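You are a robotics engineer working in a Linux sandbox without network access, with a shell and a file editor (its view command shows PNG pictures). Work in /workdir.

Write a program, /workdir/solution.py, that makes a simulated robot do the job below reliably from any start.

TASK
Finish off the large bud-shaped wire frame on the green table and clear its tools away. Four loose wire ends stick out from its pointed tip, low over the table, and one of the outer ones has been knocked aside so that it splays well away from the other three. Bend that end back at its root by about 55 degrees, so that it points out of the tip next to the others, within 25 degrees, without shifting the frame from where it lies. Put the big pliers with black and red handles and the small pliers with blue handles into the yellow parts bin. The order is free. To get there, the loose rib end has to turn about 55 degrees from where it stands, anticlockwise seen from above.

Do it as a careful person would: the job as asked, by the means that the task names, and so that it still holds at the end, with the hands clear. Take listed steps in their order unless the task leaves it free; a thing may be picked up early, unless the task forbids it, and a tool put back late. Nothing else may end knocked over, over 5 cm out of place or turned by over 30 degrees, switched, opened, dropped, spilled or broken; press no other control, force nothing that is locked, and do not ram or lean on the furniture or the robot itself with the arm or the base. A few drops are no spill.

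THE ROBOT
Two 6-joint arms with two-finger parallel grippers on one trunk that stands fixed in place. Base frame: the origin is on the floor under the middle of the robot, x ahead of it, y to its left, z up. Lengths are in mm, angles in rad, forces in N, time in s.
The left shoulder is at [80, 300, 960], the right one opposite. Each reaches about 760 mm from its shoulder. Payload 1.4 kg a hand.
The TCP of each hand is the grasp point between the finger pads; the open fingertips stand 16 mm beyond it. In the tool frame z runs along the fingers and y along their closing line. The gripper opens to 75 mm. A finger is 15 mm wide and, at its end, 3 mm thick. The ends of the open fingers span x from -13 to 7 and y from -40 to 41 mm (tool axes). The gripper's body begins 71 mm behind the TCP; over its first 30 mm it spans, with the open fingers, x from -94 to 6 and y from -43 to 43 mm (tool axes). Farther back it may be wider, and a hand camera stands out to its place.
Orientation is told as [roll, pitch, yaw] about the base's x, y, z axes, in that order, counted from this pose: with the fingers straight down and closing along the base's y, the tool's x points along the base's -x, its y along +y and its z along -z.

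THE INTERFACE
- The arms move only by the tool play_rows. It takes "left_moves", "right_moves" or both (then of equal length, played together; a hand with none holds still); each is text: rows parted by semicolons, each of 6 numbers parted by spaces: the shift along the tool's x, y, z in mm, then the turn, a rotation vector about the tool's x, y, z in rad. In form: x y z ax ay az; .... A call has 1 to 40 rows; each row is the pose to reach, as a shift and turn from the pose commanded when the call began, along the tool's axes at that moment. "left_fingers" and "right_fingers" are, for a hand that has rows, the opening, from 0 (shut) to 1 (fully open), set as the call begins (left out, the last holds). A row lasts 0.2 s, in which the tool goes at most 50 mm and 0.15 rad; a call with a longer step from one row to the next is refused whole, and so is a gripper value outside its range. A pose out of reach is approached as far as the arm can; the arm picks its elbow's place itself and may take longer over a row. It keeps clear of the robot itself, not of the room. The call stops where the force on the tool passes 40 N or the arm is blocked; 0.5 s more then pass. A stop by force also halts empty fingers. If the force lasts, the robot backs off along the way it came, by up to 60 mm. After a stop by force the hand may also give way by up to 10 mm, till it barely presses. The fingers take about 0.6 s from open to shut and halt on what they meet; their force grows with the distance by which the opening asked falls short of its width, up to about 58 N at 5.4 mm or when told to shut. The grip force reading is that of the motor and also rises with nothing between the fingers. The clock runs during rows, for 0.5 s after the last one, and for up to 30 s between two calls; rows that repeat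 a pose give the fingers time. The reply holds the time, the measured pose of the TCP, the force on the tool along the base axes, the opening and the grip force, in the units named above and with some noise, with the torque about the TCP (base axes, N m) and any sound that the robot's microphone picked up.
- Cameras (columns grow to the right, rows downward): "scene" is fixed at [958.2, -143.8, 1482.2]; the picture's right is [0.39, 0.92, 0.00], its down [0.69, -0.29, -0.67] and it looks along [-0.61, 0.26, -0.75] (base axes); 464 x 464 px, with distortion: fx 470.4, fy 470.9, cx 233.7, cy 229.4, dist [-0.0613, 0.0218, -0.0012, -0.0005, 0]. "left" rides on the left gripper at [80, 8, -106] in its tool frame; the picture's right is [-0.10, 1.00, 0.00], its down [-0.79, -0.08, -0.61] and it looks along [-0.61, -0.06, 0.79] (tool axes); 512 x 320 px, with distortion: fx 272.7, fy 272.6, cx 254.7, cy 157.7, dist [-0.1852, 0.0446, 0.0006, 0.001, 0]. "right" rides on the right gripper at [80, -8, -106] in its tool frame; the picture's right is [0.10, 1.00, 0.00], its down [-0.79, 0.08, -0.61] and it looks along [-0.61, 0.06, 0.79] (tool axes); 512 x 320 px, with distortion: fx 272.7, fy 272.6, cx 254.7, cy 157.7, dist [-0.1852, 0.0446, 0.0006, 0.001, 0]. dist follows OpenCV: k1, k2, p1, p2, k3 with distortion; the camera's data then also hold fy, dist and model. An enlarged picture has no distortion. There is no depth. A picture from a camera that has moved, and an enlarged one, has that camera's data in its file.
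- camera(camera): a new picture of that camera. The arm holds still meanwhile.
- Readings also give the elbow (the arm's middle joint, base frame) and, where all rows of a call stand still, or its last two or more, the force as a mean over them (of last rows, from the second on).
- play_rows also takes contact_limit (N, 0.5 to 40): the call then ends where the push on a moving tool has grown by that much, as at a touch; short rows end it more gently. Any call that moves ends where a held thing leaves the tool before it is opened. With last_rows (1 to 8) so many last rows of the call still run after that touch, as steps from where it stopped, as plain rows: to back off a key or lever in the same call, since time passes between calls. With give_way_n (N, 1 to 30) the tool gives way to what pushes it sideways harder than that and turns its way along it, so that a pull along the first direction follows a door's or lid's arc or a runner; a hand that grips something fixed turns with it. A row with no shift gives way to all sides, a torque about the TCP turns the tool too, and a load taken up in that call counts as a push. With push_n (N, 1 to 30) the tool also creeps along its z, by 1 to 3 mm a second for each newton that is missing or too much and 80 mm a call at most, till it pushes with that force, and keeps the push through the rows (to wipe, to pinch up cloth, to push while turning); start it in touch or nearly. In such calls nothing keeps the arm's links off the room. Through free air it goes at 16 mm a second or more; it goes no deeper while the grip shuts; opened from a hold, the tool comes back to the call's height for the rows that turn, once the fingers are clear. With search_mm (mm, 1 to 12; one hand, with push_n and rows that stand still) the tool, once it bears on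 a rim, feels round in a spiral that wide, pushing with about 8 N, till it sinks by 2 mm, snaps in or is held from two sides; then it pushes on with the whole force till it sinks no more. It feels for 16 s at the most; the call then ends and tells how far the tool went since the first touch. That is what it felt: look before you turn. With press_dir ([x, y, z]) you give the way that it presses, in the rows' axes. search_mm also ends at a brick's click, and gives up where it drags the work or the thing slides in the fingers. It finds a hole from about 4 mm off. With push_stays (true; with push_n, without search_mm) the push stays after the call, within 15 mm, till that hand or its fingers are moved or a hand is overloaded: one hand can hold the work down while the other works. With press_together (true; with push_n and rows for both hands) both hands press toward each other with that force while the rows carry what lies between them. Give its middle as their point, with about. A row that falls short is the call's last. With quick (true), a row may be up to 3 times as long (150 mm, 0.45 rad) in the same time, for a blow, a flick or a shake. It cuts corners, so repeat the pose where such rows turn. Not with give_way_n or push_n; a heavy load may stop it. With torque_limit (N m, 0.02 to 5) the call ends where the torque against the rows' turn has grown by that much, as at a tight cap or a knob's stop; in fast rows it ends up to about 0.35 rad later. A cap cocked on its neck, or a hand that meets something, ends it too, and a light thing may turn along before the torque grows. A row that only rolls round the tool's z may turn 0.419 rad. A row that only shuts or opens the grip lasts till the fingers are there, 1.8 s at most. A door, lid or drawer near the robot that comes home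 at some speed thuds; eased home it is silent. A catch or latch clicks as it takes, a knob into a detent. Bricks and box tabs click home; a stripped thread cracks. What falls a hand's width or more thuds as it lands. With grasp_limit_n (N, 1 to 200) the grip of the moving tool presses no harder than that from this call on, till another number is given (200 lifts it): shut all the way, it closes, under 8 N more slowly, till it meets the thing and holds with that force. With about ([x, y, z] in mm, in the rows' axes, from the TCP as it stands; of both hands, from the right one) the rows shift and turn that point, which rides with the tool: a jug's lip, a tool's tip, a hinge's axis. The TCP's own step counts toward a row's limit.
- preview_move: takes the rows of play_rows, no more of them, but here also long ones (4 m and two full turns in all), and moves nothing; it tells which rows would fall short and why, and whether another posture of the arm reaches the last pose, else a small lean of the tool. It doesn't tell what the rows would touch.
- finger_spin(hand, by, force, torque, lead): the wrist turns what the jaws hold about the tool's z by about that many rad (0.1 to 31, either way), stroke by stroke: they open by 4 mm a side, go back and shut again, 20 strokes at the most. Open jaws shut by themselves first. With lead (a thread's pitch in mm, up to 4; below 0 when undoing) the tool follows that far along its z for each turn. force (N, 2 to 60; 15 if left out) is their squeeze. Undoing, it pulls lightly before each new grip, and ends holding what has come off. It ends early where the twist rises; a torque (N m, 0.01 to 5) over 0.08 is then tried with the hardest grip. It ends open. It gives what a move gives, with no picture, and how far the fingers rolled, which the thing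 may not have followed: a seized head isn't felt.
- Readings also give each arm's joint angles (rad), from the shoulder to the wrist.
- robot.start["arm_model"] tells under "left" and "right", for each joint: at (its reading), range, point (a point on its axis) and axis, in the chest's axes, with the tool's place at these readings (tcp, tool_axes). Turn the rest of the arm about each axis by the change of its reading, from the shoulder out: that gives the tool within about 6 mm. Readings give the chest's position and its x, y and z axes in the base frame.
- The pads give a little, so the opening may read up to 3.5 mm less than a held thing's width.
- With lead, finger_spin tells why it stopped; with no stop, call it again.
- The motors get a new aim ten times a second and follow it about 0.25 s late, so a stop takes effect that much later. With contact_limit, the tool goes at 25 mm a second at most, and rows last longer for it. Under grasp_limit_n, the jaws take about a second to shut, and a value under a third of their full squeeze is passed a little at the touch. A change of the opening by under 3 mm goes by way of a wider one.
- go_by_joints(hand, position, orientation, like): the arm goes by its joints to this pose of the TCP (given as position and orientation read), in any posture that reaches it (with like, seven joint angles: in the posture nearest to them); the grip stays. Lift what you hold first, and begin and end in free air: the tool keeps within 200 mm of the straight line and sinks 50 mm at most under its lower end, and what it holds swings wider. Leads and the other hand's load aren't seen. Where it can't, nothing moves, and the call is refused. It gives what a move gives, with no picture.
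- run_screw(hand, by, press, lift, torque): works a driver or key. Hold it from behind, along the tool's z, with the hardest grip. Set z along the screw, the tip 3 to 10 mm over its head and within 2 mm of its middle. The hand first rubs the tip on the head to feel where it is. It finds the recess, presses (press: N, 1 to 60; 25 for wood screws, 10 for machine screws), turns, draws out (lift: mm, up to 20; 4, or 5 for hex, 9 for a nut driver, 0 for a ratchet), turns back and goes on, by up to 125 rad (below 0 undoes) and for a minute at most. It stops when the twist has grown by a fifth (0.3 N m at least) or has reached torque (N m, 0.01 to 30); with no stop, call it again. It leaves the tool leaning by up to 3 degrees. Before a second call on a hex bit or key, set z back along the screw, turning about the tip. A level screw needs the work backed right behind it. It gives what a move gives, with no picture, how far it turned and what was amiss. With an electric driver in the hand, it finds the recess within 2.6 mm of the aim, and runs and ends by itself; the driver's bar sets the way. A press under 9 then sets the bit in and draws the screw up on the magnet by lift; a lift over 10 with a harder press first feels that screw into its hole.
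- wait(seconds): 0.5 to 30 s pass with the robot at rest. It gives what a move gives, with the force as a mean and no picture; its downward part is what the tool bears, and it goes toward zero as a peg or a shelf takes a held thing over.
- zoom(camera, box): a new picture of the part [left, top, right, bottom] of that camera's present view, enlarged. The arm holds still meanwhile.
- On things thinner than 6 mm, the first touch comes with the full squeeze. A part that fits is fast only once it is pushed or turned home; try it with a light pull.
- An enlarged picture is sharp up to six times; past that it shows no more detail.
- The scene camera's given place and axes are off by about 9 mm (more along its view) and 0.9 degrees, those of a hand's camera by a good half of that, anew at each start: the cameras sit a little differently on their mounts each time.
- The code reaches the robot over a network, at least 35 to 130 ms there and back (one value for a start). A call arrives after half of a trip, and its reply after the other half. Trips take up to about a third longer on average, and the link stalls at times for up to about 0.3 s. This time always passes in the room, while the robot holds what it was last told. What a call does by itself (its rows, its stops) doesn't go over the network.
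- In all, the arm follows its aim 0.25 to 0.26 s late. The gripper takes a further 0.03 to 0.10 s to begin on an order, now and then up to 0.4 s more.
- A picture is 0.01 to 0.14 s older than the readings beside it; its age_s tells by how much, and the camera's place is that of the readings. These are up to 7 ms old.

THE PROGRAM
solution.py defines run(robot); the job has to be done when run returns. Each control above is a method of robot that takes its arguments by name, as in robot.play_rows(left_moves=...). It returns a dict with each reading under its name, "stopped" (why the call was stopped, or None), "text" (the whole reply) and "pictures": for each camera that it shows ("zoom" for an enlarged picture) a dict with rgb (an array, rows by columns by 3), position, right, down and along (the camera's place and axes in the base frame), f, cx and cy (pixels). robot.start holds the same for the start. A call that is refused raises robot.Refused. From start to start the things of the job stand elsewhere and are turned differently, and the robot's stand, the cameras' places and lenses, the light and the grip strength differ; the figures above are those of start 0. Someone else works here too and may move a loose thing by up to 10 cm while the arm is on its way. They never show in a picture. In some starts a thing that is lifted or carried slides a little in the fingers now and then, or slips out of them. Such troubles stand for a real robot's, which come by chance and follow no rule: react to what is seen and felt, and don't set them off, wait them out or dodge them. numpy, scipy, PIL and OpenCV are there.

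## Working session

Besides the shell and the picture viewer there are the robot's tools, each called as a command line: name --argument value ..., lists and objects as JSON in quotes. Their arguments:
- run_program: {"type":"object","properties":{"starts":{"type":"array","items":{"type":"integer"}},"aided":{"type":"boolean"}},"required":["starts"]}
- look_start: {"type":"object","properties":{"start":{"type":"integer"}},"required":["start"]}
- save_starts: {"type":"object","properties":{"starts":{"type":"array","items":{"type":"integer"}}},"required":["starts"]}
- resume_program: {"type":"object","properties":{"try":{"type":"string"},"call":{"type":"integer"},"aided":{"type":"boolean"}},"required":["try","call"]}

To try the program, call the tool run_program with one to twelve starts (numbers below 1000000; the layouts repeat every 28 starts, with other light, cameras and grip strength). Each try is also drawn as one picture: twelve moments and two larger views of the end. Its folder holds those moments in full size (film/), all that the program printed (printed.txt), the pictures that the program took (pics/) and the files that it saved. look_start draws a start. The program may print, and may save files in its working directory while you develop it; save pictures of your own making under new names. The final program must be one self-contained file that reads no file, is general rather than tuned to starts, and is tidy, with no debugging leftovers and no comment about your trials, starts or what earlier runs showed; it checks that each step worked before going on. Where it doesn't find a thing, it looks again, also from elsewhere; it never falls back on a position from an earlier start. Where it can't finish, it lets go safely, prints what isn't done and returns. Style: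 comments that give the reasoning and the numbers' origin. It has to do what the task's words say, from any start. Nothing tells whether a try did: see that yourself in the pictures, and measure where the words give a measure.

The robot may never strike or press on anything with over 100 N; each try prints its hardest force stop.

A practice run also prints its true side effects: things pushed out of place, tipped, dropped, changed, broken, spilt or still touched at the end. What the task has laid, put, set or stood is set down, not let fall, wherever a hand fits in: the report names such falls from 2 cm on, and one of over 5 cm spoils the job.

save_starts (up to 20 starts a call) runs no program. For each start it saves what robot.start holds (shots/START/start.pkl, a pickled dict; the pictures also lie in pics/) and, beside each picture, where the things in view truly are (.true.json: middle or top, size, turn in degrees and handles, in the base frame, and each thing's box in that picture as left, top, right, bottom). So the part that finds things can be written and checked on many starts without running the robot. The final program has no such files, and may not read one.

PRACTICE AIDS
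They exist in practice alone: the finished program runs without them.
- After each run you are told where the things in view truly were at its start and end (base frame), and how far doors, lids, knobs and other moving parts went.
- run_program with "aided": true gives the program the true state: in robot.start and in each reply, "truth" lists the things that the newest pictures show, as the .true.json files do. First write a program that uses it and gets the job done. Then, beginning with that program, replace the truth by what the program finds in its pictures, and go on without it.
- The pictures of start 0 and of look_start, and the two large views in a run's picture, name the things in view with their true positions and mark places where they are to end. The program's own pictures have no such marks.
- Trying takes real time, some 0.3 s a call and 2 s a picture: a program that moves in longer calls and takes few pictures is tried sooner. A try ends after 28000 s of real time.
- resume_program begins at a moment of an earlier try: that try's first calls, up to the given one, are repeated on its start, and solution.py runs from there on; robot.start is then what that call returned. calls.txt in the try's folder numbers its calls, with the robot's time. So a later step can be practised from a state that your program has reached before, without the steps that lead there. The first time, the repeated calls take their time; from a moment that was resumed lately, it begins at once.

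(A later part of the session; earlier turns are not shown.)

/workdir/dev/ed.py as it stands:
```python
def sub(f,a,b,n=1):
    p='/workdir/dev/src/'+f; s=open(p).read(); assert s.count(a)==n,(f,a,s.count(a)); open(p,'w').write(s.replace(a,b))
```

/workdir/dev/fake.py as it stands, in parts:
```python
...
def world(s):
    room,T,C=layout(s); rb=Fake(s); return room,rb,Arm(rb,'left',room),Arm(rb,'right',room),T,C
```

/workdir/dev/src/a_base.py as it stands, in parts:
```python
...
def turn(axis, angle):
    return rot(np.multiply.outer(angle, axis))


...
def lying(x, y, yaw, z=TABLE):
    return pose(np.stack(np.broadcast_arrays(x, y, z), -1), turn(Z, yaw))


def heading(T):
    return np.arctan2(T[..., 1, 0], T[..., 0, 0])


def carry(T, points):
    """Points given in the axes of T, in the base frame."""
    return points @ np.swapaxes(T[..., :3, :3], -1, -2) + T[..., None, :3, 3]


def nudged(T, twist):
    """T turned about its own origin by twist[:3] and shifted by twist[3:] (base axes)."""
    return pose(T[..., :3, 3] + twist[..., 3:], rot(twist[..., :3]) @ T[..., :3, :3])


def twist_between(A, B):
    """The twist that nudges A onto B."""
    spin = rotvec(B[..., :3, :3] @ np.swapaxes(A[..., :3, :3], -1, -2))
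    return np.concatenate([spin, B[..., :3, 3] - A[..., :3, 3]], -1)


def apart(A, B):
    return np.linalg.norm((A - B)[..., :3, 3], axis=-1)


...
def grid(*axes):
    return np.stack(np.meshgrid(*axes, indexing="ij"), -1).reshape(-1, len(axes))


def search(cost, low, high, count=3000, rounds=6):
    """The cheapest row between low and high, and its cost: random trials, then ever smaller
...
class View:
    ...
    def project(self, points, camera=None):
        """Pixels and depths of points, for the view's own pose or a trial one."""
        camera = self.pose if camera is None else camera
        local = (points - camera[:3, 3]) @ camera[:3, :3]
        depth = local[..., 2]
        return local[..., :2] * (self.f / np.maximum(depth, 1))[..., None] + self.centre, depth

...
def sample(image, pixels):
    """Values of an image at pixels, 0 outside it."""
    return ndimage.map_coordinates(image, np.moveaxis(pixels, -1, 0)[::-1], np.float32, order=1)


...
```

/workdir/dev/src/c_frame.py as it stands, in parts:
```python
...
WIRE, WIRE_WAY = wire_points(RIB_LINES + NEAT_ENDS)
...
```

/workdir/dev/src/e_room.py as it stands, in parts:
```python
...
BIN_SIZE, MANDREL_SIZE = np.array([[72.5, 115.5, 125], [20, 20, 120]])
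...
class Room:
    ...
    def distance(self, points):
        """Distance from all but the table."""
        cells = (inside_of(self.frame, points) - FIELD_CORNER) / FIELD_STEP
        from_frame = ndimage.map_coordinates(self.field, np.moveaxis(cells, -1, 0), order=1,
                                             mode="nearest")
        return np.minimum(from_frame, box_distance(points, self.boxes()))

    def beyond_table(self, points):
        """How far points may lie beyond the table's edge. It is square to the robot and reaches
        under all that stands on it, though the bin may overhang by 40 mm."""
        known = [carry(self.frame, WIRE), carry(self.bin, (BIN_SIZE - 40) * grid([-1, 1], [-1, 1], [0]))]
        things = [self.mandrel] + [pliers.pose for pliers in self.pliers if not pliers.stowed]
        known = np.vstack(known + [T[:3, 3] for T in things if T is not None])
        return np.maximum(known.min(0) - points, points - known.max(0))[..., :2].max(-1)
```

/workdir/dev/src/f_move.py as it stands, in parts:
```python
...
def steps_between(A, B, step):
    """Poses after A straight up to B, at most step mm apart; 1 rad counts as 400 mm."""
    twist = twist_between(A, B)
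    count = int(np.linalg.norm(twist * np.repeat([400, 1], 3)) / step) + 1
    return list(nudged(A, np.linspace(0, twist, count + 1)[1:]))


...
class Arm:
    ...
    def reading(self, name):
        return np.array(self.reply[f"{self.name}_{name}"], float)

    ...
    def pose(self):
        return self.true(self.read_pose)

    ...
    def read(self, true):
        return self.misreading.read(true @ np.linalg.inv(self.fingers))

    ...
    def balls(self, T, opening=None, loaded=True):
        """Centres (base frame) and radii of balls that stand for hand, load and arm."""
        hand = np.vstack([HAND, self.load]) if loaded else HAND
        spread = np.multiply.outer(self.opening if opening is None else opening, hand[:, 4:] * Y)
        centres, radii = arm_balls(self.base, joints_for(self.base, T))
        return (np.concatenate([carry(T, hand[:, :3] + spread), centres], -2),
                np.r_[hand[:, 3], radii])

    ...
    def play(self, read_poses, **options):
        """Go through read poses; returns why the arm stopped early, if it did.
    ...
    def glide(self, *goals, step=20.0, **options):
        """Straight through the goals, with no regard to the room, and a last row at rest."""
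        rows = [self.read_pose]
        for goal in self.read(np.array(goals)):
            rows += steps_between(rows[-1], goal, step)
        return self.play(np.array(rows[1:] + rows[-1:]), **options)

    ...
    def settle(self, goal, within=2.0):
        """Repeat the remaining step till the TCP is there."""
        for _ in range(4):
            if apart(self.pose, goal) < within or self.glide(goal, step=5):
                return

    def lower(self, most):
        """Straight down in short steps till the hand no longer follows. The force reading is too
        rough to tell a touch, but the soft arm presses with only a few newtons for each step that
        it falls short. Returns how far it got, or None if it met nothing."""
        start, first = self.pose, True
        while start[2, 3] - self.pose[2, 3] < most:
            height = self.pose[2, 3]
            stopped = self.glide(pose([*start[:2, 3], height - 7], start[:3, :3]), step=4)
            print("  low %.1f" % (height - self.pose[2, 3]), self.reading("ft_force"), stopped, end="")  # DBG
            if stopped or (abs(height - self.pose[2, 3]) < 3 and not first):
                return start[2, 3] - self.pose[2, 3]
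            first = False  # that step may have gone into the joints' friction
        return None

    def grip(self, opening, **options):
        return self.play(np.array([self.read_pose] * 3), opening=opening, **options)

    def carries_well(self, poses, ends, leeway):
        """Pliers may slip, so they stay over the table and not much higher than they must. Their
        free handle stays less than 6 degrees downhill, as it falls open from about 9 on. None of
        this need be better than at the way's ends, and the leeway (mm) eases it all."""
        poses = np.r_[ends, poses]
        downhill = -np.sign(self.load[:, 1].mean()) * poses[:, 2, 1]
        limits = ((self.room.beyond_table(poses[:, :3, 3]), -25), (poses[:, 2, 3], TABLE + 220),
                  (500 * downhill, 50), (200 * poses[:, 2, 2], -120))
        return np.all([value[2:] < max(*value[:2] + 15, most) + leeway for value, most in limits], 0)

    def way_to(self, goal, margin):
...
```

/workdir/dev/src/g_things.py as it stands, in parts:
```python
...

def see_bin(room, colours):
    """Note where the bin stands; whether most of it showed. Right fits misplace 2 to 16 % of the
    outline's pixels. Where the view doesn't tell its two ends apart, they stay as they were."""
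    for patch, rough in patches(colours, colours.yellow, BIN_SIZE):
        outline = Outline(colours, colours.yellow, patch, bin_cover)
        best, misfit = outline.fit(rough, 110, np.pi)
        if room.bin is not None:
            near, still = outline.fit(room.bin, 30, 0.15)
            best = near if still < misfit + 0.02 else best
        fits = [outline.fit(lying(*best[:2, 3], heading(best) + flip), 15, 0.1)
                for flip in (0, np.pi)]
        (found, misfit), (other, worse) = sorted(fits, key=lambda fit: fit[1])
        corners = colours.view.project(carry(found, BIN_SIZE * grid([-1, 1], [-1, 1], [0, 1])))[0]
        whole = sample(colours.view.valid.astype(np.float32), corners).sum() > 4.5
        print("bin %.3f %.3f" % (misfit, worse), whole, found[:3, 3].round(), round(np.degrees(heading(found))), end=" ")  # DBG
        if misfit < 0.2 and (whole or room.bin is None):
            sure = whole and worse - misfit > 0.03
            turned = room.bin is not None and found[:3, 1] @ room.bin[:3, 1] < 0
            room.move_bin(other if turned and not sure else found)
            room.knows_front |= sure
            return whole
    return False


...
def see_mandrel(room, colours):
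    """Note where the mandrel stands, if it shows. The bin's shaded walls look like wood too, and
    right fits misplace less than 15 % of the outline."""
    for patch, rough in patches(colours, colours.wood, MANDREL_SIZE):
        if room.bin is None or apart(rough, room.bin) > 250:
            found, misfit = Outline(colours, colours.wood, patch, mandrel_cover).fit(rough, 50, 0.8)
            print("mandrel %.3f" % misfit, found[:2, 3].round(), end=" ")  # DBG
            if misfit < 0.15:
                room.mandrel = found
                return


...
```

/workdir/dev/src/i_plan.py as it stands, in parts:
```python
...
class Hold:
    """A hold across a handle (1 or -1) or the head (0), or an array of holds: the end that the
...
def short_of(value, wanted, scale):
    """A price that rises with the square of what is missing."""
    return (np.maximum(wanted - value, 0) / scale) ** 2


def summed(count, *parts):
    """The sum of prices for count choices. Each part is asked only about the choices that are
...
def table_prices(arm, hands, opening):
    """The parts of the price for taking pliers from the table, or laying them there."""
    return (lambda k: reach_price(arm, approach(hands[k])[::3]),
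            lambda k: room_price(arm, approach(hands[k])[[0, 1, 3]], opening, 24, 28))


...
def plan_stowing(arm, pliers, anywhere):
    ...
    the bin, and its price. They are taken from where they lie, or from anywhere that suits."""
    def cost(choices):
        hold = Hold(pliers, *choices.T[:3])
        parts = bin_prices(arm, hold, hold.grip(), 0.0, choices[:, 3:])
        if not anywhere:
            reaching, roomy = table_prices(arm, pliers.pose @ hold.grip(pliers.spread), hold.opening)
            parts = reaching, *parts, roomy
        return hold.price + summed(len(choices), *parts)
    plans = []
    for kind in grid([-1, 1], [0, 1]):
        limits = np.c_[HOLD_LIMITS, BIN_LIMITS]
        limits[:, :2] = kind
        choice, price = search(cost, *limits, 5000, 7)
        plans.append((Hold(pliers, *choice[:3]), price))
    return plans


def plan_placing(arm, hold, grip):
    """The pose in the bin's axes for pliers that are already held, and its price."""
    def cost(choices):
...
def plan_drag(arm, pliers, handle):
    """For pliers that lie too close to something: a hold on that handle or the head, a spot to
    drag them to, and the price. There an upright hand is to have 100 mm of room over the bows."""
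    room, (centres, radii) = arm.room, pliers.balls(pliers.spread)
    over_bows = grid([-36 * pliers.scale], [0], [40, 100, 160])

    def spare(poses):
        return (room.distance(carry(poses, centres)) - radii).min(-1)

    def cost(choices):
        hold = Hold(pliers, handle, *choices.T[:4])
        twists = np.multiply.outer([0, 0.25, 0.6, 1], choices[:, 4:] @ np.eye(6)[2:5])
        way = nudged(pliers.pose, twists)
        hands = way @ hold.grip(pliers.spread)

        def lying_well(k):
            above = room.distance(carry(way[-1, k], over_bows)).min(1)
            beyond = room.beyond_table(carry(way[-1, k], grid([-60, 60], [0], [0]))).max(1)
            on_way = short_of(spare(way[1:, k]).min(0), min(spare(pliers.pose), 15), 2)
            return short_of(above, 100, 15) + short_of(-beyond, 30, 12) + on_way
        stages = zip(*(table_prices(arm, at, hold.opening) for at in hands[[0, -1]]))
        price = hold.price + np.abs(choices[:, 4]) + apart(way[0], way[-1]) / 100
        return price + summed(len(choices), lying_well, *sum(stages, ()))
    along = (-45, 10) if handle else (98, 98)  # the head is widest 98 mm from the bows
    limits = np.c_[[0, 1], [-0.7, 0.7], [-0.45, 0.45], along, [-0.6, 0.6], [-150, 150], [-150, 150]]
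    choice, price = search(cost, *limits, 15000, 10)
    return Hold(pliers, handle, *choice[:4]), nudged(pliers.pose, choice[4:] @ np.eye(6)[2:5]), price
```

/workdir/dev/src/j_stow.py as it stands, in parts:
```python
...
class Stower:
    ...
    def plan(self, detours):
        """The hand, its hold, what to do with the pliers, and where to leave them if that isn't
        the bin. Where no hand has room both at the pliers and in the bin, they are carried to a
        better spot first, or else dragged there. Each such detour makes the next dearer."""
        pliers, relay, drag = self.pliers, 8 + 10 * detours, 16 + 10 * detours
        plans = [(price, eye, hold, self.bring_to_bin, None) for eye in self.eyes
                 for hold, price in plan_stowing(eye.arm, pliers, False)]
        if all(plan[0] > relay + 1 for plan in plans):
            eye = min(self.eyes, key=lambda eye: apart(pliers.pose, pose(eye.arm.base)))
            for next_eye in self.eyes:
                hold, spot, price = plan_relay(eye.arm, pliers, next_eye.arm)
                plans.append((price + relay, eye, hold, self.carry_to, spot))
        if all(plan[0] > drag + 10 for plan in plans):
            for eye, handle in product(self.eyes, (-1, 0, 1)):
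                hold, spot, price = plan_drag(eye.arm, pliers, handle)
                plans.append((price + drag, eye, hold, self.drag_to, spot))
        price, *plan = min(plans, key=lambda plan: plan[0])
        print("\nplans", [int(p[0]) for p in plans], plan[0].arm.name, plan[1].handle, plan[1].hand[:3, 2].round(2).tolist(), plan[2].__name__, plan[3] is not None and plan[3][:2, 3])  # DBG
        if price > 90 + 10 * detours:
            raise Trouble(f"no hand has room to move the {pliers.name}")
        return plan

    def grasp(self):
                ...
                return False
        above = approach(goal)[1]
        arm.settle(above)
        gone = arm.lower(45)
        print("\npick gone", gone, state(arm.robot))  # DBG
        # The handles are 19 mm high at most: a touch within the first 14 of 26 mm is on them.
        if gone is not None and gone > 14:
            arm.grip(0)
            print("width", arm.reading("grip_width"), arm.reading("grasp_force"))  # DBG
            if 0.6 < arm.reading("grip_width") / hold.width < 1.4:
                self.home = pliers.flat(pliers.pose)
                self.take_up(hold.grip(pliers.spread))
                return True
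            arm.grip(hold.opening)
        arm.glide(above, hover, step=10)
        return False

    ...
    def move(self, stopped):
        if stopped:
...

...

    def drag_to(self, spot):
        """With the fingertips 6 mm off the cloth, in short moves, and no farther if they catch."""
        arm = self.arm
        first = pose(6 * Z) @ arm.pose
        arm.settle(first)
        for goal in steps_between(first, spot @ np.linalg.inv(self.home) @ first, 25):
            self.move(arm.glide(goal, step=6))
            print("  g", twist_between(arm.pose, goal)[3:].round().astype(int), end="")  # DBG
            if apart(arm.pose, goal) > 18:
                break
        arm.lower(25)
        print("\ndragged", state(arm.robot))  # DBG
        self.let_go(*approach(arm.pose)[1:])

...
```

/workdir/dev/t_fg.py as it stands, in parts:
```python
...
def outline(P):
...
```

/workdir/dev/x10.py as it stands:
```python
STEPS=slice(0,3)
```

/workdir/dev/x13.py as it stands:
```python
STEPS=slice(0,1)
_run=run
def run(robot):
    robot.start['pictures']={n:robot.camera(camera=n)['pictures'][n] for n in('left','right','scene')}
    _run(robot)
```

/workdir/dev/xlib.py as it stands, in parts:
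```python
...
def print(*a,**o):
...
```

```bash
cd /workdir/dev; cp -r src src_v4; python3 - <<'E'
from ed import sub
# mandrel
sub('g_things.py','''    """Note where the mandrel stands, if it shows. The bin's shaded walls look like wood too, and
    right fits misplace less than 15 % of the outline."""''','''    """Note where the mandrel stands, if it shows. The bin's shaded walls and the furniture look
    like wood too, so it has to stand on the cloth, and to fit twice as well at a new place."""''')
sub('g_things.py','''            if misfit < 0.15:
                room.mandrel = found
''','''            ring = colours.view.project(carry(found, 40 * turn(Z, np.arange(0, 6.2, 0.2))[:, 0]))[0]
            moved = room.mandrel is not None and apart(found, room.mandrel) > 40
            if misfit < (0.075 if moved else 0.15) and sample(colours.cloth, ring).mean() > 0.4:
                room.mandrel = found
''')
sub('e_room.py','''        known = [carry(self.frame, WIRE), carry(self.bin, (BIN_SIZE - 40) * grid([-1, 1], [-1, 1], [0]))]
        things = [self.mandrel] + [pliers.pose for pliers in self.pliers if not pliers.stowed]
        known = np.vstack(known + [T[:3, 3] for T in things if T is not None])
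''','''        under_bin = carry(self.bin, (BIN_SIZE - 40) * grid([-1, 1], [-1, 1], [0]))
        lies = [pliers.pose for pliers in self.pliers if not pliers.stowed]
        known = np.vstack([carry(self.frame, WIRE), under_bin,
                           *(T[:3, 3] for T in lies if T is not None)])
''')
# lower: ease the press off
sub('f_move.py','''        """Straight down in short steps till the hand no longer follows. The force reading is too
        rough to tell a touch, but the soft arm presses with only a few newtons for each step that
        it falls short. Returns how far it got, or None if it met nothing."""
        start, first = self.pose, True
        while start[2, 3] - self.pose[2, 3] < most:
            height = self.pose[2, 3]
            stopped = self.glide(pose([*start[:2, 3], height - 7], start[:3, :3]), step=4)
            print("  low %.1f" % (height - self.pose[2, 3]), self.reading("ft_force"), stopped, end="")  # DBG
            if stopped or (abs(height - self.pose[2, 3]) < 3 and not first):
                return start[2, 3] - self.pose[2, 3]
            first = False  # that step may have gone into the joints' friction
        return None

    def grip(self, opening, **options):
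        return self.play(np.array([self.read_pose] * 3), opening=opening, **options)
''','''        """Straight down in short steps till the hand no longer follows. The force reading is too
        rough to tell a touch, but the soft arm presses with only a few newtons for each step that
        it falls short, and most of that is taken back. Returns how far it got, or None if it met
        nothing."""
        start, steps = self.pose, []
        while sum(steps) < most:
            height = self.pose[2, 3]
            stopped = self.glide(pose([*start[:2, 3], height - 7], start[:3, :3]), step=4)
            steps.append(height - self.pose[2, 3])
            print("  low %.1f" % steps[-1], self.reading("ft_force"), stopped, end="")  # DBG
            # The first step may have gone into the joints' friction.
            if not stopped and len(steps) > 1 and abs(steps[-1]) < 3:
                self.glide(pose(0.5 * (14 - min(sum(steps[-2:]), 10)) * Z) @ self.pose)
                print("  eased %.1f" % (self.pose[2, 3] - height + steps[-1]), self.reading("ft_force"), end="")  # DBG
                return sum(steps)
            if stopped:
                return sum(steps)
        return None

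    def grip(self, opening, **options):
        """A stop by force also halts the fingers, and eases the hand off for another try."""
        for _ in range(3):
            if not self.play(np.array([self.read_pose] * 3), opening=opening, **options):
                return
            print("GRIP STOPPED", end=" ")  # DBG
''')
sub('j_stow.py','''            print("width", arm.reading("grip_width"), arm.reading("grasp_force"))  # DBG
            if 0.6 < arm.reading("grip_width") / hold.width < 1.4:
''','''            print("width", arm.reading("grip_width"), arm.reading("grasp_force"), (above[2, 3] - arm.pose[2, 3]).round(1))  # DBG
            low = above[2, 3] - arm.pose[2, 3] > gone - 7
            if low and 0.6 < arm.reading("grip_width") / hold.width < 1.4:
''')
# drag
sub('i_plan.py','''    """For pliers that lie too close to something: a hold on that handle or the head, a spot to
    drag them to, and the price. There an upright hand is to have 100 mm of room over the bows."""
''','''    """For pliers that lie too close to something: a hold on that handle or the head, two spots to
    drag them to, and the price. The first is straight along them, which draws them out from among
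    wires; at the second an upright hand is to have 100 mm of room over the bows."""
''')
sub('i_plan.py','''    def cost(choices):
        hold = Hold(pliers, handle, *choices.T[:4])
        twists = np.multiply.outer([0, 0.25, 0.6, 1], choices[:, 4:] @ np.eye(6)[2:5])
        way = nudged(pliers.pose, twists)
        hands = way @ hold.grip(pliers.spread)

        def lying_well(k):
            above = room.distance(carry(way[-1, k], over_bows)).min(1)
            beyond = room.beyond_table(carry(way[-1, k], grid([-60, 60], [0], [0]))).max(1)
            on_way = short_of(spare(way[1:, k]).min(0), min(spare(pliers.pose), 15), 2)
            return short_of(above, 100, 15) + short_of(-beyond, 30, 12) + on_way
        stages = zip(*(table_prices(arm, at, hold.opening) for at in hands[[0, -1]]))
        price = hold.price + np.abs(choices[:, 4]) + apart(way[0], way[-1]) / 100
        return price + summed(len(choices), lying_well, *sum(stages, ()))
    along = (-45, 10) if handle else (98, 98)  # the head is widest 98 mm from the bows
    limits = np.c_[[0, 1], [-0.7, 0.7], [-0.45, 0.45], along, [-0.6, 0.6], [-150, 150], [-150, 150]]
    choice, price = search(cost, *limits, 15000, 10)
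    return Hold(pliers, handle, *choice[:4]), nudged(pliers.pose, choice[4:] @ np.eye(6)[2:5]), price''','''    def ways(choices):
        drawn = pliers.pose @ pose(np.multiply.outer(np.outer([0, 0.5, 1], choices[:, 4]), X))
        twists = np.multiply.outer([0.15, 0.4, 0.7, 1], choices[:, 5:] @ np.eye(6)[2:5])
        return np.r_[drawn, nudged(drawn[-1], twists)]

    def cost(choices):
        hold, way = Hold(pliers, handle, *choices.T[:4]), ways(choices)
        hands = way @ hold.grip(pliers.spread)

        def lying_well(k):
            above = room.distance(carry(way[-1, k], over_bows)).min(1)
            beyond = room.beyond_table(carry(way[-1, k], grid([-60, 60], [0], [0]))).max(1)
            gaps = spare(way[:, k])
            on_way = short_of(gaps[1], np.minimum(gaps[0], 15), 2) + short_of(gaps[2:].min(0), 15, 3)
            on_way += short_of(-room.beyond_table(way[2, k, :3, 3]), 30, 12)
            return short_of(above, 100, 15) + short_of(-beyond, 30, 12) + on_way
        stages = zip(*(table_prices(arm, at, hold.opening) for at in hands[[0, 2, -1]]))
        length = apart(way[0], way[2]) + apart(way[2], way[-1])
        price = hold.price + np.abs(choices[:, 5]) + length / 100
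        return price + summed(len(choices), lying_well, *sum(stages, ()))
    along = (-45, 10) if handle else (98, 98)  # the head is widest 98 mm from the bows
    limits = np.c_[[0, 1], [-0.7, 0.7], [-0.45, 0.45], along,
                   [-70, 70], [-0.6, 0.6], [-150, 150], [-150, 150]]
    choice, price = search(cost, *limits, 20000, 12)
    return Hold(pliers, handle, *choice[:4]), ways(choice[None])[[2, -1], 0], price''')
sub('j_stow.py','''    def drag_to(self, spot):
        """With the fingertips 6 mm off the cloth, in short moves, and no farther if they catch."""
        arm = self.arm
        first = pose(6 * Z) @ arm.pose
        arm.settle(first)
        for goal in steps_between(first, spot @ np.linalg.inv(self.home) @ first, 25):
            self.move(arm.glide(goal, step=6))
            print("  g", twist_between(arm.pose, goal)[3:].round().astype(int), end="")  # DBG
            if apart(arm.pose, goal) > 18:
                break
''','''    def drag_to(self, spots):
        """With the fingertips 3 mm off the cloth, in short moves, and no farther if they catch."""
        arm = self.arm
        first = pose(3 * Z) @ arm.pose
        drawn, last = spots @ np.linalg.inv(self.home) @ first
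        for goal in steps_between(first, drawn, 20) + steps_between(drawn, last, 25):
            stopped = arm.glide(goal, step=6)
            print("  g", twist_between(arm.pose, goal)[3:].round().astype(int), end="")  # DBG
            if stopped or apart(arm.pose, goal) > 18:
                break
''')
sub('j_stow.py','''plan[3] is not None and plan[3][:2, 3])''','''plan[3] is not None and plan[3][..., :2, 3].round().tolist())''')
E
grep -n "def lower" -A22 src/f_move.py; ./build.sh "xlib.py x13.py"
cat > t_dr.py <<'E'
exec(open('/workdir/dev/fake.py').read())
room,rb,L,R,T,C=world(27); room.frame=lying(658,127,0); room.bin=lying(366,-91,np.pi); room.mandrel=lying(471,523,0)
p=room.pliers[0]; room.target=p; p.pose=lying(448,214,np.radians(-153),729.5); p.spread=0.02
room.pliers[1].pose=lying(396,473,-0.14,727)
c,r=p.balls(p.spread); print('spare',(room.distance(carry(p.pose,c))-r).min())
for arm in L,R:
  for k in range(2):
    t0=time.time(); h,w,pr=plan_drag(arm,p,0); print(arm.name,pr,w[:,:2,3].round().tolist(),np.degrees(heading(w)),[(room.distance(carry(a,c))-r).min().round() for a in w],h.hand[:3,2],time.time()-t0)
E
OMP_NUM_THREADS=1 timeout 300 python3 t_dr.py
```

```text
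178:    def lower(self, most):
179-        """Straight down in short steps till the hand no longer follows. The force reading is too
180-        rough to tell a touch, but the soft arm presses with only a few newtons for each step that
181-        it falls short, and most of that is taken back. Returns how far it got, or None if it met
182-        nothing."""
183-        start, steps = self.pose, []
184-        while sum(steps) < most:
185-            height = self.pose[2, 3]
186-            stopped = self.glide(pose([*start[:2, 3], height - 7], start[:3, :3]), step=4)
187-            steps.append(height - self.pose[2, 3])
188-            print("  low %.1f" % steps[-1], self.reading("ft_force"), stopped, end="")  # DBG
189-            # The first step may have gone into the joints' friction.
190-            if not stopped and len(steps) > 1 and abs(steps[-1]) < 3:
191-                self.glide(pose(0.5 * (14 - min(sum(steps[-2:]), 10)) * Z) @ self.pose)
192-                print("  eased %.1f" % (self.pose[2, 3] - height + steps[-1]), self.reading("ft_force"), end="")  # DBG
193-                return sum(steps)
194-            if stopped:
195-                return sum(steps)
196-        return None
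197-
198-    def grip(self, opening, **options):
199-        """A stop by force also halts the fingers, and eases the hand off for another try."""
200-        for _ in range(3):
2211 ../solution.py
spare -8.014573454856873
left 14.4465803213149 [[409.0, 194.0], [418.0, 334.0]] [-153.   -151.26] [np.float64(11.0), np.float64(46.0)] [-0.64 -0.04 -0.76] 11.635870933532715
left 14.494405381860165 [[409.0, 194.0], [409.0, 319.0]] [-153.   -141.06] [np.float64(11.0), np.float64(46.0)] [-0.64 -0.04 -0.76] 11.910452842712402
right 14.529781774909639 [[409.0, 194.0], [405.0, 312.0]] [-153.   -133.86] [np.float64(10.0), np.float64(48.0)] [-0.64 -0.05 -0.76] 8.145471572875977
right 14.517474490387233 [[409.0, 194.0], [406.0, 313.0]] [-153.   -135.65] [np.float64(10.0), np.float64(48.0)] [-0.64 -0.04 -0.76] 8.50724196434021
```

```bash
cd /workdir/dev; python3 - <<'E'
from ed import sub
sub('f_move.py','and most of that is taken back','and half of that is taken back')
E
./build.sh "xlib.py x13.py"; ls ../runs | tail -3
```

```text
2211 ../solution.py
034_start52
034_start55
035_start27
```

resume_program --try "029_start27" --call 52 --aided true

```text
start 27: the program ran to its end; ended at 501 s after 166 calls; force stops 0; side effects: none; picture: runs/036_start27/film.png
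truly, at the start (base frame, mm): combination pliers middle [355.0, 196.0, 728.0], turned -112.0 degrees; scrap tray top [352.0, -90.0, 724.0], turned -180.0 degrees; small blue pliers middle [373.0, 463.0, 727.0], turned -3.0 degrees; parts bin middle [352.0, -90.0, 782.0], turned -180.0 degrees; raised wire end middle middle [528.0, 192.0, 977.0], turned to 0.0 degrees (shut 0.0, open 178.0); raised wire end tip middle [547.0, 207.0, 987.0], turned to -0.0 degrees (shut 0.0, open 178.0); pliers handle middle [384.0, 199.0, 728.0], turned to 1.0 degrees (shut 0.0, open 32.0); loose rib end tip middle [639.0, -110.0, 752.0], turned to -0.0 degrees (shut 0.0, open 178.0); loose rib end tip middle [674.0, -117.0, 777.0], turned to -0.0 degrees (shut 0.0, open 178.0); loose rib end middle middle [641.0, -73.0, 756.0], turned to -0.0 degrees (shut 0.0, open 178.0); loose rib end middle middle [666.0, -75.0, 771.0], turned to -0.0 degrees (shut 0.0, open 178.0); loose rib end middle middle [686.0, -60.0, 761.0], turned to 0.0 degrees (shut 0.0, open 178.0); red lamp cord middle [98.0, -499.0, 1093.0]; pliers handle middle [365.0, 489.0, 726.0], turned to 6.0 degrees (shut 0.0, open 32.0); large wire frame middle [638.0, 134.0, 870.0], turned -180.0 degrees; thick wooden mandrel middle [442.0, 530.0, 780.0], turned -180.0 degrees
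truly, at the end (base frame, mm): combination pliers middle [329.0, -87.0, 732.0], turned 85.0 degrees; scrap tray top [352.0, -90.0, 724.0], turned 180.0 degrees; small blue pliers middle [373.0, 463.0, 727.0], turned -3.0 degrees; thick wooden mandrel middle [442.0, 530.0, 780.0], turned -180.0 degrees; raised wire end middle middle [528.0, 192.0, 977.0], turned to 0.0 degrees (shut 0.0, open 178.0); raised wire end tip middle [547.0, 207.0, 987.0], turned to -0.0 degrees (shut 0.0, open 178.0); pliers handle middle [365.0, 489.0, 726.0], turned to 6.0 degrees (shut 0.0, open 32.0); red lamp cord middle [98.0, -499.0, 1093.0]; parts bin middle [352.0, -90.0, 782.0], turned 180.0 degrees; pliers handle middle [303.0, -99.0, 732.0], turned to -0.0 degrees (shut 0.0, open 32.0); small started wire frame middle [572.0, 650.0, 770.0], turned 180.0 degrees; large wire frame middle [639.0, 134.0, 870.0], turned -180.0 degrees
truly, parts that move: raised wire end middle turns from 0 (shut) to 178 (open) degrees: 0 at the start, 0 to 0 on the way, 0 at the end; raised wire end tip turns from 0 (shut) to 178 (open) degrees: -0 at the start, -0 to -0 on the way, -0 at the end; pliers handle turns from 0 (shut) to 32 (open) degrees: 1 at the start, 1 to 1 on the way, 1 at the end; loose rib end tip turns from 0 (shut) to 178 (open) degrees: -0 at the start, -0 to -0 on the way, -0 at the end; loose rib end tip turns from 0 (shut) to 178 (open) degrees: -0 at the start, -0 to -0 on the way, -0 at the end; loose rib end middle turns from 0 (shut) to 178 (open) degrees: -0 at the start, -0 to -0 on the way, -0 at the end; loose rib end middle turns from 0 (shut) to 178 (open) degrees: -0 at the start, -0 to -0 on the way, -0 at the end; loose rib end middle turns from 0 (shut) to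 178 (open) degrees: 0 at the start, 0 to 0 on the way, 0 at the end
```

```bash
cd /workdir; cat dev/lg.sh; dev/lg.sh 036_start27 420 | tail -32; grep -o "low [-0-9.]* \[[^]]*\] None  eased [^]]*\]" runs/036_start27/log.txt
```

```text
#!/bin/bash
# compact log
sed -E 's/  low ([-0-9.]+) \[[^]]*\] None/ L\1/g; s/reg [0-9.]+ \[[^]]*\] //g; s/np.float64\(([-0-9.]+)\)/\1/g; s/chi [0-9]+ //g; s/([0-9]\.[0-9])[0-9]{6,}/\1/g; s/ +/ /g; s/, /,/g' /workdir/runs/$1/log.txt | grep -v '^ *$' | cut -c1-${2:-260}
survey [658. 127.] [([372.0,-92.0],179),None,([454.0,212.0],-154),([399.0,464.0],-8)]
fingers [-2.9 -1. -5.4] 0.64
fingers [-7.6 1.6 1.2] 0.79
bin 0.063 0.163 True [367. -90. 723.] 179 
see [1.76] spread 0.00 [449. 214. 732.] -153 mandrel 0.073 [472. 522.] 
plans [1074,130,1051,162,1169,1061,1187,1061,135,162,122,23,154,433,32,476] left 0 [-0.5,0.06,-0.86] drag_to [[394.0,186.0],[417.0,315.0]]
see [1.51] spread 0.03 [448. 214. 727.] -152 mandrel 0.159 [386. 185.] tight 0.0 False 
see [1.53] spread 0.02 [447. 215. 728.] -152 mandrel 0.150 [395. 196.] tight 0.0 False L7.1 L7.9 L8.2 L5.0 L1.1 eased 0.6 [-5. -3.5 3.1]
pick gone 29.2 {'comb': (429,213,728,-152,0),'smal': (373,472,727,-3,0),'part': (352,-90,782,-180,0)}
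width 29.6 53.4 30.6
 g [-5 -1 3] g [3 0 2] g [3 3 2] g [4 0 2] g [3 3 2] g [ 0 -1 1] g [ 0 -1 0] g [0 0 0] g [ 1 -2 0] g [ 2 -1 -1] g [-1 -1 -2] g [-1 0 -2] g [-2 0 -2] L3.8 L3.9 L0.9 eased 1.0 [ 0.8 -3.8 -2.7]
dragged {'comb': (398,324,728,-129,1),'smal': (373,472,727,-3,0),'part': (352,-90,782,-180,0)}
see [1.42] spread 0.03 [420. 320. 724.] -132 
plans [1037,2,1024,3,1247,1061,1256,1061] left -1.0 [-0.34,0.0,-0.94] bring_to_bin False
see [1.55] spread 0.00 [418. 320. 735.] -131 mandrel 0.014 [303. 594.] tight 0.0 False 
see [1.45] spread 0.02 [420. 322. 730.] -131 tight 0.0 False L6.4 L7.2 L6.9 L6.6 L0.8 eased 0.6 [-2.7 -0.3 1.7]
pick gone 27.9 {'comb': (398,324,728,-129,0),'smal': (373,472,727,-3,0),'part': (352,-90,782,-180,0)}
width 16.1 52.8 26.7
in hand [1.37,1.38,1.17,1.0] spread 0.00 [ 4.4 3.2 -2.1 -3.4 -2. -1.9] 16.1 {'comb': (391,320,775,-132,0),'smal': (373,472,727,-3,0),'part': (352,-90,782,-180,0)}
placing 1.0 [19. 3. 20.] lean 2
WAY 50 
in hand [1.52,1.47,1.29,0.97] spread 0.51 [-8.6 0.8 -2.1 -0.8 -2. -3. ] 15.7 {'comb': (330,-64,872,88,17),'smal': (373,472,727,-3,0),'part': (352,-90,782,-180,0)}
bin 0.037 [ 367. -100. 728.] hover [-3.2 14.2 12.9 20. -5.3 4.1] believed [ 29.4 -35.7 147.2]
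in hand [1.34,1.34,1.22,1.1] spread 0.00 [-8.6 3.5 -4.4 0.1 -1.5 1.2] 15.7 {'comb': (251,-9,925,128,37),'smal': (373,472,727,-3,0),'part': (352,-90,782,-180,0)}
placing 3.3 [28. 1. 21.] lean 2
in hand [1.41,1.44,1.3,1.16] spread 0.00 [-6. 3.5 -1.6 -3.1 -0.9 -4.5] 15.7 {'comb': (316,-76,883,87,6),'smal': (373,472,727,-3,0),'part': (352,-90,782,-180,0)}
bin 0.010 [367. -93. 732.] hover [-0.5 -2.9 -1.6 1.6 10.7 8.9] believed [ 30.6 -12.8 158.6]
 d [ 0 1 -4] d [2 1 2] d [2 0 3] d [ 1 -1 2] d [-1 4 1] d [ 2 -1 5] d [ 3 -4 10] L13.3 L12.0 L10.2 L5.2 L1.4 eased 1.1 [ 0.2 -1. -1.7]
above the floor [ -3.6 0.7 -14.5] {'comb': (315,-85,734,85,4),'smal': (373,472,727,-3,0),'part': (352,-90,782,180,0)}
see [0.27,0.54,0.64] spread 0.45 [ 326. -162. 731.] -96 
see [0.73,1.02,0.74] spread 0.18 [318. -81. 743.] 78 
see [1.42,1.68] spread 0.05 [334. -92. 723.] 83 
low 1.1 [-9.2 -2.1 14.1] None  eased 0.6 [-5.  -3.5  3.1]
low 0.9 [-3.6 -0.3  8.6] None  eased 1.0 [ 0.8 -3.8 -2.7]
low 0.8 [-4.3 -1.2 10.6] None  eased 0.6 [-2.7 -0.3  1.7]
low 1.4 [ 0.3 -0.9  2.6] None  eased 1.1 [ 0.2 -1.  -1.7]
```

```bash
cd /workdir/dev; grep -c MOVED ../runs/036_start27/log.txt; grep MOVED ../runs/036_start27/log.txt | cut -c1-200; python3 - <<'E'
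from ed import sub
sub('g_things.py','apart(rough, room.bin) > 250','apart(rough, room.bin) > 350')
sub('k_run.py','''        see_bin(room, colours)
        see_mandrel(room, colours)
''','''        see_bin(room, colours)
        room.mandrel = None
        see_mandrel(room, colours)
''')
E
./build.sh "xlib.py x10.py"
```

```text
0
2208 ../solution.py
```

run_program --starts '[57,58,65,68,82]' --aided true

```text
start 57: the program ran to its end; ended at 1111 s after 519 calls; force stops 0; side effects: none; picture: runs/037_start57/film.png
truly, at the start (base frame, mm): combination pliers middle [411.0, 172.0, 728.0], turned -104.0 degrees; scrap tray top [418.0, -160.0, 724.0], turned 1.0 degrees; small blue pliers middle [505.0, 388.0, 727.0], turned -165.0 degrees; parts bin middle [418.0, -160.0, 782.0], turned 1.0 degrees; pliers handle middle [439.0, 179.0, 728.0], turned to 1.0 degrees (shut 0.0, open 32.0); pliers handle middle [521.0, 366.0, 726.0], turned to 6.0 degrees (shut 0.0, open 32.0); thick wooden mandrel middle [540.0, 480.0, 780.0], turned -180.0 degrees; upright wire end tip middle [583.0, 579.0, 876.0], turned to -0.0 degrees (shut 0.0, open 178.0); upright wire end middle middle [585.0, 580.0, 849.0], turned to -0.0 degrees (shut 0.0, open 178.0); large wire frame middle [736.0, 84.0, 870.0], turned -180.0 degrees; red lamp cord middle [148.0, -549.0, 1093.0]; small started wire frame middle [670.0, 600.0, 770.0], turned 180.0 degrees
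truly, at the end (base frame, mm): loose rib end middle [727.0, -77.0, 757.0], turned to 4.1 degrees (shut 0.0, open 178.0); combination pliers middle [399.0, -158.0, 732.0], turned 93.0 degrees; scrap tray top [418.0, -160.0, 724.0], turned 1.0 degrees; small blue pliers middle [393.0, -169.0, 747.0], turned -81.0 degrees; red lamp cord middle [148.0, -549.0, 1093.0]; thick wooden mandrel middle [540.0, 480.0, 780.0], turned -180.0 degrees; upright wire end middle middle [585.0, 580.0, 849.0], turned to -0.0 degrees (shut 0.0, open 178.0); parts bin middle [418.0, -160.0, 782.0], turned 1.0 degrees; pliers handle middle [375.0, -173.0, 732.0], turned to 0.7 degrees (shut 0.0, open 32.0); pliers handle middle [412.0, -156.0, 746.0], turned to 1.5 degrees (shut 0.0, open 32.0); small started wire frame middle [670.0, 600.0, 770.0], turned 180.0 degrees
truly, parts that move: pliers handle turns from 0 (shut) to 32 (open) degrees: 1 at the start, 1 to 1 on the way, 1 at the end; pliers handle turns from 0 (shut) to 32 (open) degrees: 6 at the start, 6 to 6 on the way, 6 at the end; upright wire end tip turns from 0 (shut) to 178 (open) degrees: -0 at the start, -0 to -0 on the way, -0 at the end; upright wire end middle turns from 0 (shut) to 178 (open) degrees: -0 at the start, -0 to -0 on the way, -0 at the end; straight wire end tip turns from 0 (shut) to 178 (open) degrees: -0 at the start, -0 to -0 on the way, -0 at the end; straight wire end middle turns from 0 (shut) to 178 (open) degrees: -0 at the start, -0 to -0 on the way, -0 at the end; raised wire end middle turns from 0 (shut) to 178 (open) degrees: 0 at the start, 0 to 0 on the way, 0 at the end; raised wire end tip turns from 0 (shut) to 178 (open) degrees: -0 at the start, -0 to -0 on the way, -0 at the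 end
Trouble: the blue pliers slipped out of the hand.

start 58: the program ran to its end; ended at 560 s after 289 calls; force stops 0; side effects: none; picture: runs/037_start58/film.png
truly, at the start (base frame, mm): combination pliers middle [413.0, 221.0, 728.0], turned -84.0 degrees; scrap tray top [399.0, -89.0, 724.0], turned 0.0 degrees; small blue pliers middle [472.0, 410.0, 727.0], turned 142.0 degrees; pliers handle middle [437.0, 237.0, 728.0], turned to 1.0 degrees (shut 0.0, open 32.0); pliers handle middle [464.0, 384.0, 726.0], turned to 6.0 degrees (shut 0.0, open 32.0); parts bin middle [399.0, -89.0, 782.0], turned 0.0 degrees; thick wooden mandrel middle [510.0, 527.0, 780.0], turned -180.0 degrees; large wire frame middle [706.0, 131.0, 870.0], turned -180.0 degrees; upright wire end tip middle [661.0, 560.0, 879.0], turned to -0.0 degrees (shut 0.0, open 178.0); red lamp cord middle [148.0, -549.0, 1093.0]; short hooked wire end middle middle [782.0, 137.0, 988.0], turned to 0.0 degrees (shut 0.0, open 178.0); short hooked wire end tip middle [793.0, 136.0, 997.0], turned to -0.0 degrees (shut 0.0, open 178.0); small started wire frame middle [640.0, 647.0, 770.0], turned 180.0 degrees
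truly, at the end (base frame, mm): loose rib end middle [695.0, -31.0, 757.0], turned to 3.3 degrees (shut 0.0, open 178.0); combination pliers middle [414.0, -67.0, 732.0], turned -98.0 degrees; scrap tray top [400.0, -74.0, 724.0], turned 1.0 degrees; small blue pliers middle [420.0, -79.0, 745.0], turned 77.0 degrees; red lamp cord middle [148.0, -549.0, 1093.0]; thick wooden mandrel middle [510.0, 527.0, 780.0], turned -180.0 degrees; pliers handle middle [394.0, -83.0, 746.0], turned to 4.7 degrees (shut 0.0, open 32.0); parts bin middle [400.0, -74.0, 782.0], turned 1.0 degrees; small started wire frame middle [640.0, 647.0, 770.0], turned 180.0 degrees; pliers handle middle [441.0, -56.0, 732.0], turned to 0.0 degrees (shut 0.0, open 32.0)
truly, parts that move: pliers handle turns from 0 (shut) to 32 (open) degrees: 1 at the start, 1 to 1 on the way, 1 at the end; pliers handle turns from 0 (shut) to 32 (open) degrees: 6 at the start, 6 to 6 on the way, 6 at the end; upright wire end tip turns from 0 (shut) to 178 (open) degrees: -0 at the start, -0 to -0 on the way, -0 at the end; short hooked wire end middle turns from 0 (shut) to 178 (open) degrees: 0 at the start, 0 to 0 on the way, 0 at the end; short hooked wire end tip turns from 0 (shut) to 178 (open) degrees: -0 at the start, -0 to -0 on the way, -0 at the end; straight wire end tip turns from 0 (shut) to 178 (open) degrees: -0 at the start, -0 to -0 on the way, -0 at the end; straight wire end middle turns from 0 (shut) to 178 (open) degrees: -0 at the start, -0 to -0 on the way, -0 at the end; raised wire end middle turns from 0 (shut) to 178 (open) degrees: 0 at the start, 0 to 0 on the way, 0 at the end

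start 65: the program ran to its end; ended at 838 s after 411 calls; force stops 0; side effects: none; picture: runs/037_start65/film.png
truly, at the start (base frame, mm): combination pliers middle [369.0, 302.0, 728.0], turned -83.0 degrees; scrap tray top [415.0, -88.0, 724.0], turned 119.0 degrees; small blue pliers middle [481.0, 553.0, 727.0], turned -24.0 degrees; pliers handle middle [393.0, 319.0, 728.0], turned to 1.0 degrees (shut 0.0, open 32.0); parts bin middle [415.0, -88.0, 782.0], turned 119.0 degrees; large wire frame middle [656.0, 246.0, 870.0], turned -180.0 degrees; pliers handle middle [482.0, 580.0, 726.0], turned to 6.0 degrees (shut 0.0, open 32.0); thick wooden mandrel middle [460.0, 641.0, 780.0], turned -180.0 degrees; red lamp cord middle [98.0, -499.0, 1093.0]
truly, at the end (base frame, mm): loose rib end middle [647.0, 84.0, 757.0], turned to 5.2 degrees (shut 0.0, open 178.0); combination pliers middle [423.0, -111.0, 732.0], turned -154.0 degrees; scrap tray top [415.0, -88.0, 724.0], turned 119.0 degrees; small blue pliers middle [407.0, -113.0, 745.0], turned -153.0 degrees; red lamp cord middle [98.0, -499.0, 1093.0]; thick wooden mandrel middle [460.0, 641.0, 780.0], turned -180.0 degrees; large wire frame middle [656.0, 247.0, 870.0], turned -180.0 degrees; pliers handle middle [425.0, -125.0, 744.0], turned to -0.0 degrees (shut 0.0, open 32.0); pliers handle middle [447.0, -127.0, 732.0], turned to 0.0 degrees (shut 0.0, open 32.0); parts bin middle [415.0, -88.0, 782.0], turned 119.0 degrees
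truly, parts that move: pliers handle turns from 0 (shut) to 32 (open) degrees: 1 at the start, 1 to 1 on the way, 1 at the end; pliers handle turns from 0 (shut) to 32 (open) degrees: 6 at the start, 6 to 6 on the way, 6 at the end; raised wire end turns from 0 (shut) to 178 (open) degrees: -0 at the start, -0 to -0 on the way, -0 at the end; raised wire end middle turns from 0 (shut) to 178 (open) degrees: 0 at the start, 0 to 0 on the way, 0 at the end; raised wire end tip turns from 0 (shut) to 178 (open) degrees: -0 at the start, -0 to -0 on the way, -0 at the end; loose rib end tip turns from 0 (shut) to 178 (open) degrees: -0 at the start, -0.1 to -0 on the way, -0.1 at the end; loose rib end middle turns from 0 (shut) to 178 (open) degrees: -0 at the start, -0 to -0 on the way, -0 at the end; loose rib end tip turns from 0 (shut) to 178 (open) degrees: -0 at the start, -0 to -0 on the way, -0 at the end
Trouble: the left arm was stopped on its way: stopped in row 9 (left hand): the held thing left the tool; the commanded pose is now the measured one.

start 68: the program ran to its end; ended at 960 s after 459 calls; force stops 0; side effects: none; picture: runs/037_start68/film.png
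truly, at the start (base frame, mm): combination pliers middle [353.0, 158.0, 728.0], turned -78.0 degrees; scrap tray top [364.0, -142.0, 724.0], turned -3.0 degrees; small blue pliers middle [480.0, 360.0, 727.0], turned -155.0 degrees; parts bin middle [364.0, -142.0, 782.0], turned -3.0 degrees; pliers handle middle [375.0, 177.0, 728.0], turned to 1.0 degrees (shut 0.0, open 32.0); red lamp cord middle [98.0, -549.0, 1093.0]
truly, at the end (base frame, mm): loose rib end middle [675.0, -78.0, 757.0], turned to 5.7 degrees (shut 0.0, open 178.0); combination pliers middle [376.0, -140.0, 732.0], turned -98.0 degrees; small blue pliers middle [397.0, -137.0, 747.0], turned 87.0 degrees; thick wooden mandrel middle [488.0, 480.0, 780.0], turned -180.0 degrees; red lamp cord middle [98.0, -549.0, 1093.0]; pliers handle middle [377.0, -147.0, 746.0], turned to 0.0 degrees (shut 0.0, open 32.0); parts bin middle [364.0, -142.0, 782.0], turned -3.0 degrees; pliers handle middle [403.0, -130.0, 732.0], turned to 0.5 degrees (shut 0.0, open 32.0); small started wire frame middle [618.0, 600.0, 770.0], turned 180.0 degrees
truly, parts that move: pliers handle turns from 0 (shut) to 32 (open) degrees: 1 at the start, 0.5 to 3.6 on the way, 0.5 at the end; loose rib end tip turns from 0 (shut) to 178 (open) degrees: -0 at the start, -0.1 to -0 on the way, -0.1 at the end; raised wire end turns from 0 (shut) to 178 (open) degrees: -0 at the start, -0 to -0 on the way, -0 at the end; raised wire end middle turns from 0 (shut) to 178 (open) degrees: 0 at the start, 0 to 0 on the way, 0 at the end; raised wire end tip turns from 0 (shut) to 178 (open) degrees: -0 at the start, -0 to -0 on the way, -0 at the end; loose rib end tip turns from 0 (shut) to 178 (open) degrees: -0 at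 the start, -0 to -0 on the way, -0 at the end; loose rib end middle turns from 0 (shut) to 178 (open) degrees: -0 at the start, -0 to -0 on the way, -0 at the end; straight wire end tip turns from 0 (shut) to 178 (open) degrees: -0 at the start, -0 to -0 on the way, -0 at the end
Trouble: the blue pliers slipped out of the hand.
Trouble: the blue pliers slipped out of the hand.
Trouble: the blue pliers slipped out of the hand.

start 82: the program ran to its end; ended at 935 s after 483 calls; force stops 0; side effects: none; picture: runs/037_start82/film.png
truly, at the start (base frame, mm): combination pliers middle [425.0, 113.0, 728.0], turned -91.0 degrees; scrap tray top [438.0, -140.0, 724.0], turned -180.0 degrees; small blue pliers middle [422.0, 469.0, 727.0], turned -126.0 degrees; parts bin middle [438.0, -140.0, 782.0], turned -180.0 degrees; pliers handle middle [451.0, 127.0, 728.0], turned to 1.0 degrees (shut 0.0, open 32.0); red lamp cord middle [148.0, -549.0, 1093.0]
truly, at the end (base frame, mm): loose rib end middle [713.0, -78.0, 757.0], turned to 3.1 degrees (shut 0.0, open 178.0); combination pliers middle [454.0, -149.0, 732.0], turned -89.0 degrees; scrap tray top [438.0, -142.0, 724.0], turned 180.0 degrees; small blue pliers middle [453.0, -140.0, 748.0], turned -90.0 degrees; red lamp cord middle [148.0, -549.0, 1093.0]; thick wooden mandrel middle [528.0, 480.0, 780.0], turned -180.0 degrees; parts bin middle [438.0, -142.0, 782.0], turned 180.0 degrees; pliers handle middle [470.0, -130.0, 737.0], turned to -0.0 degrees (shut 0.0, open 32.0); pliers handle middle [483.0, -135.0, 732.0], turned to 4.3 degrees (shut 0.0, open 32.0); small started wire frame middle [658.0, 600.0, 770.0], turned 180.0 degrees
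truly, parts that move: pliers handle turns from 0 (shut) to 32 (open) degrees: 1 at the start, 0.2 to 6 on the way, 4.3 at the end; loose rib end tip turns from 0 (shut) to 178 (open) degrees: -0 at the start, -0.1 to -0 on the way, -0.1 at the end; raised wire end turns from 0 (shut) to 178 (open) degrees: -0 at the start, -0 to -0 on the way, -0 at the end; loose rib end tip turns from 0 (shut) to 178 (open) degrees: -0 at the start, -0.1 to -0 on the way, -0.1 at the end; raised wire end middle turns from 0 (shut) to 178 (open) degrees: 0 at the start, 0 to 0 on the way, 0 at the end; loose rib end middle turns from 0 (shut) to 178 (open) degrees: -0 at the start, -0 to -0 on the way, 0 at the end; loose rib end middle turns from 0 (shut) to 178 (open) degrees: -0 at the start, -0 to -0 on the way, -0 at the end; loose rib end tip turns from 0 (shut) to 178 (open) degrees: -0 at the start, -0 to -0 on the way, -0 at the end
Trouble: the big pliers slipped out of the hand.
Trouble: the big pliers slipped out of the hand.
Trouble: the left hand was stopped: stopped in row 1 (left hand): the held thing left the tool; the commanded pose is now the measured one.
```

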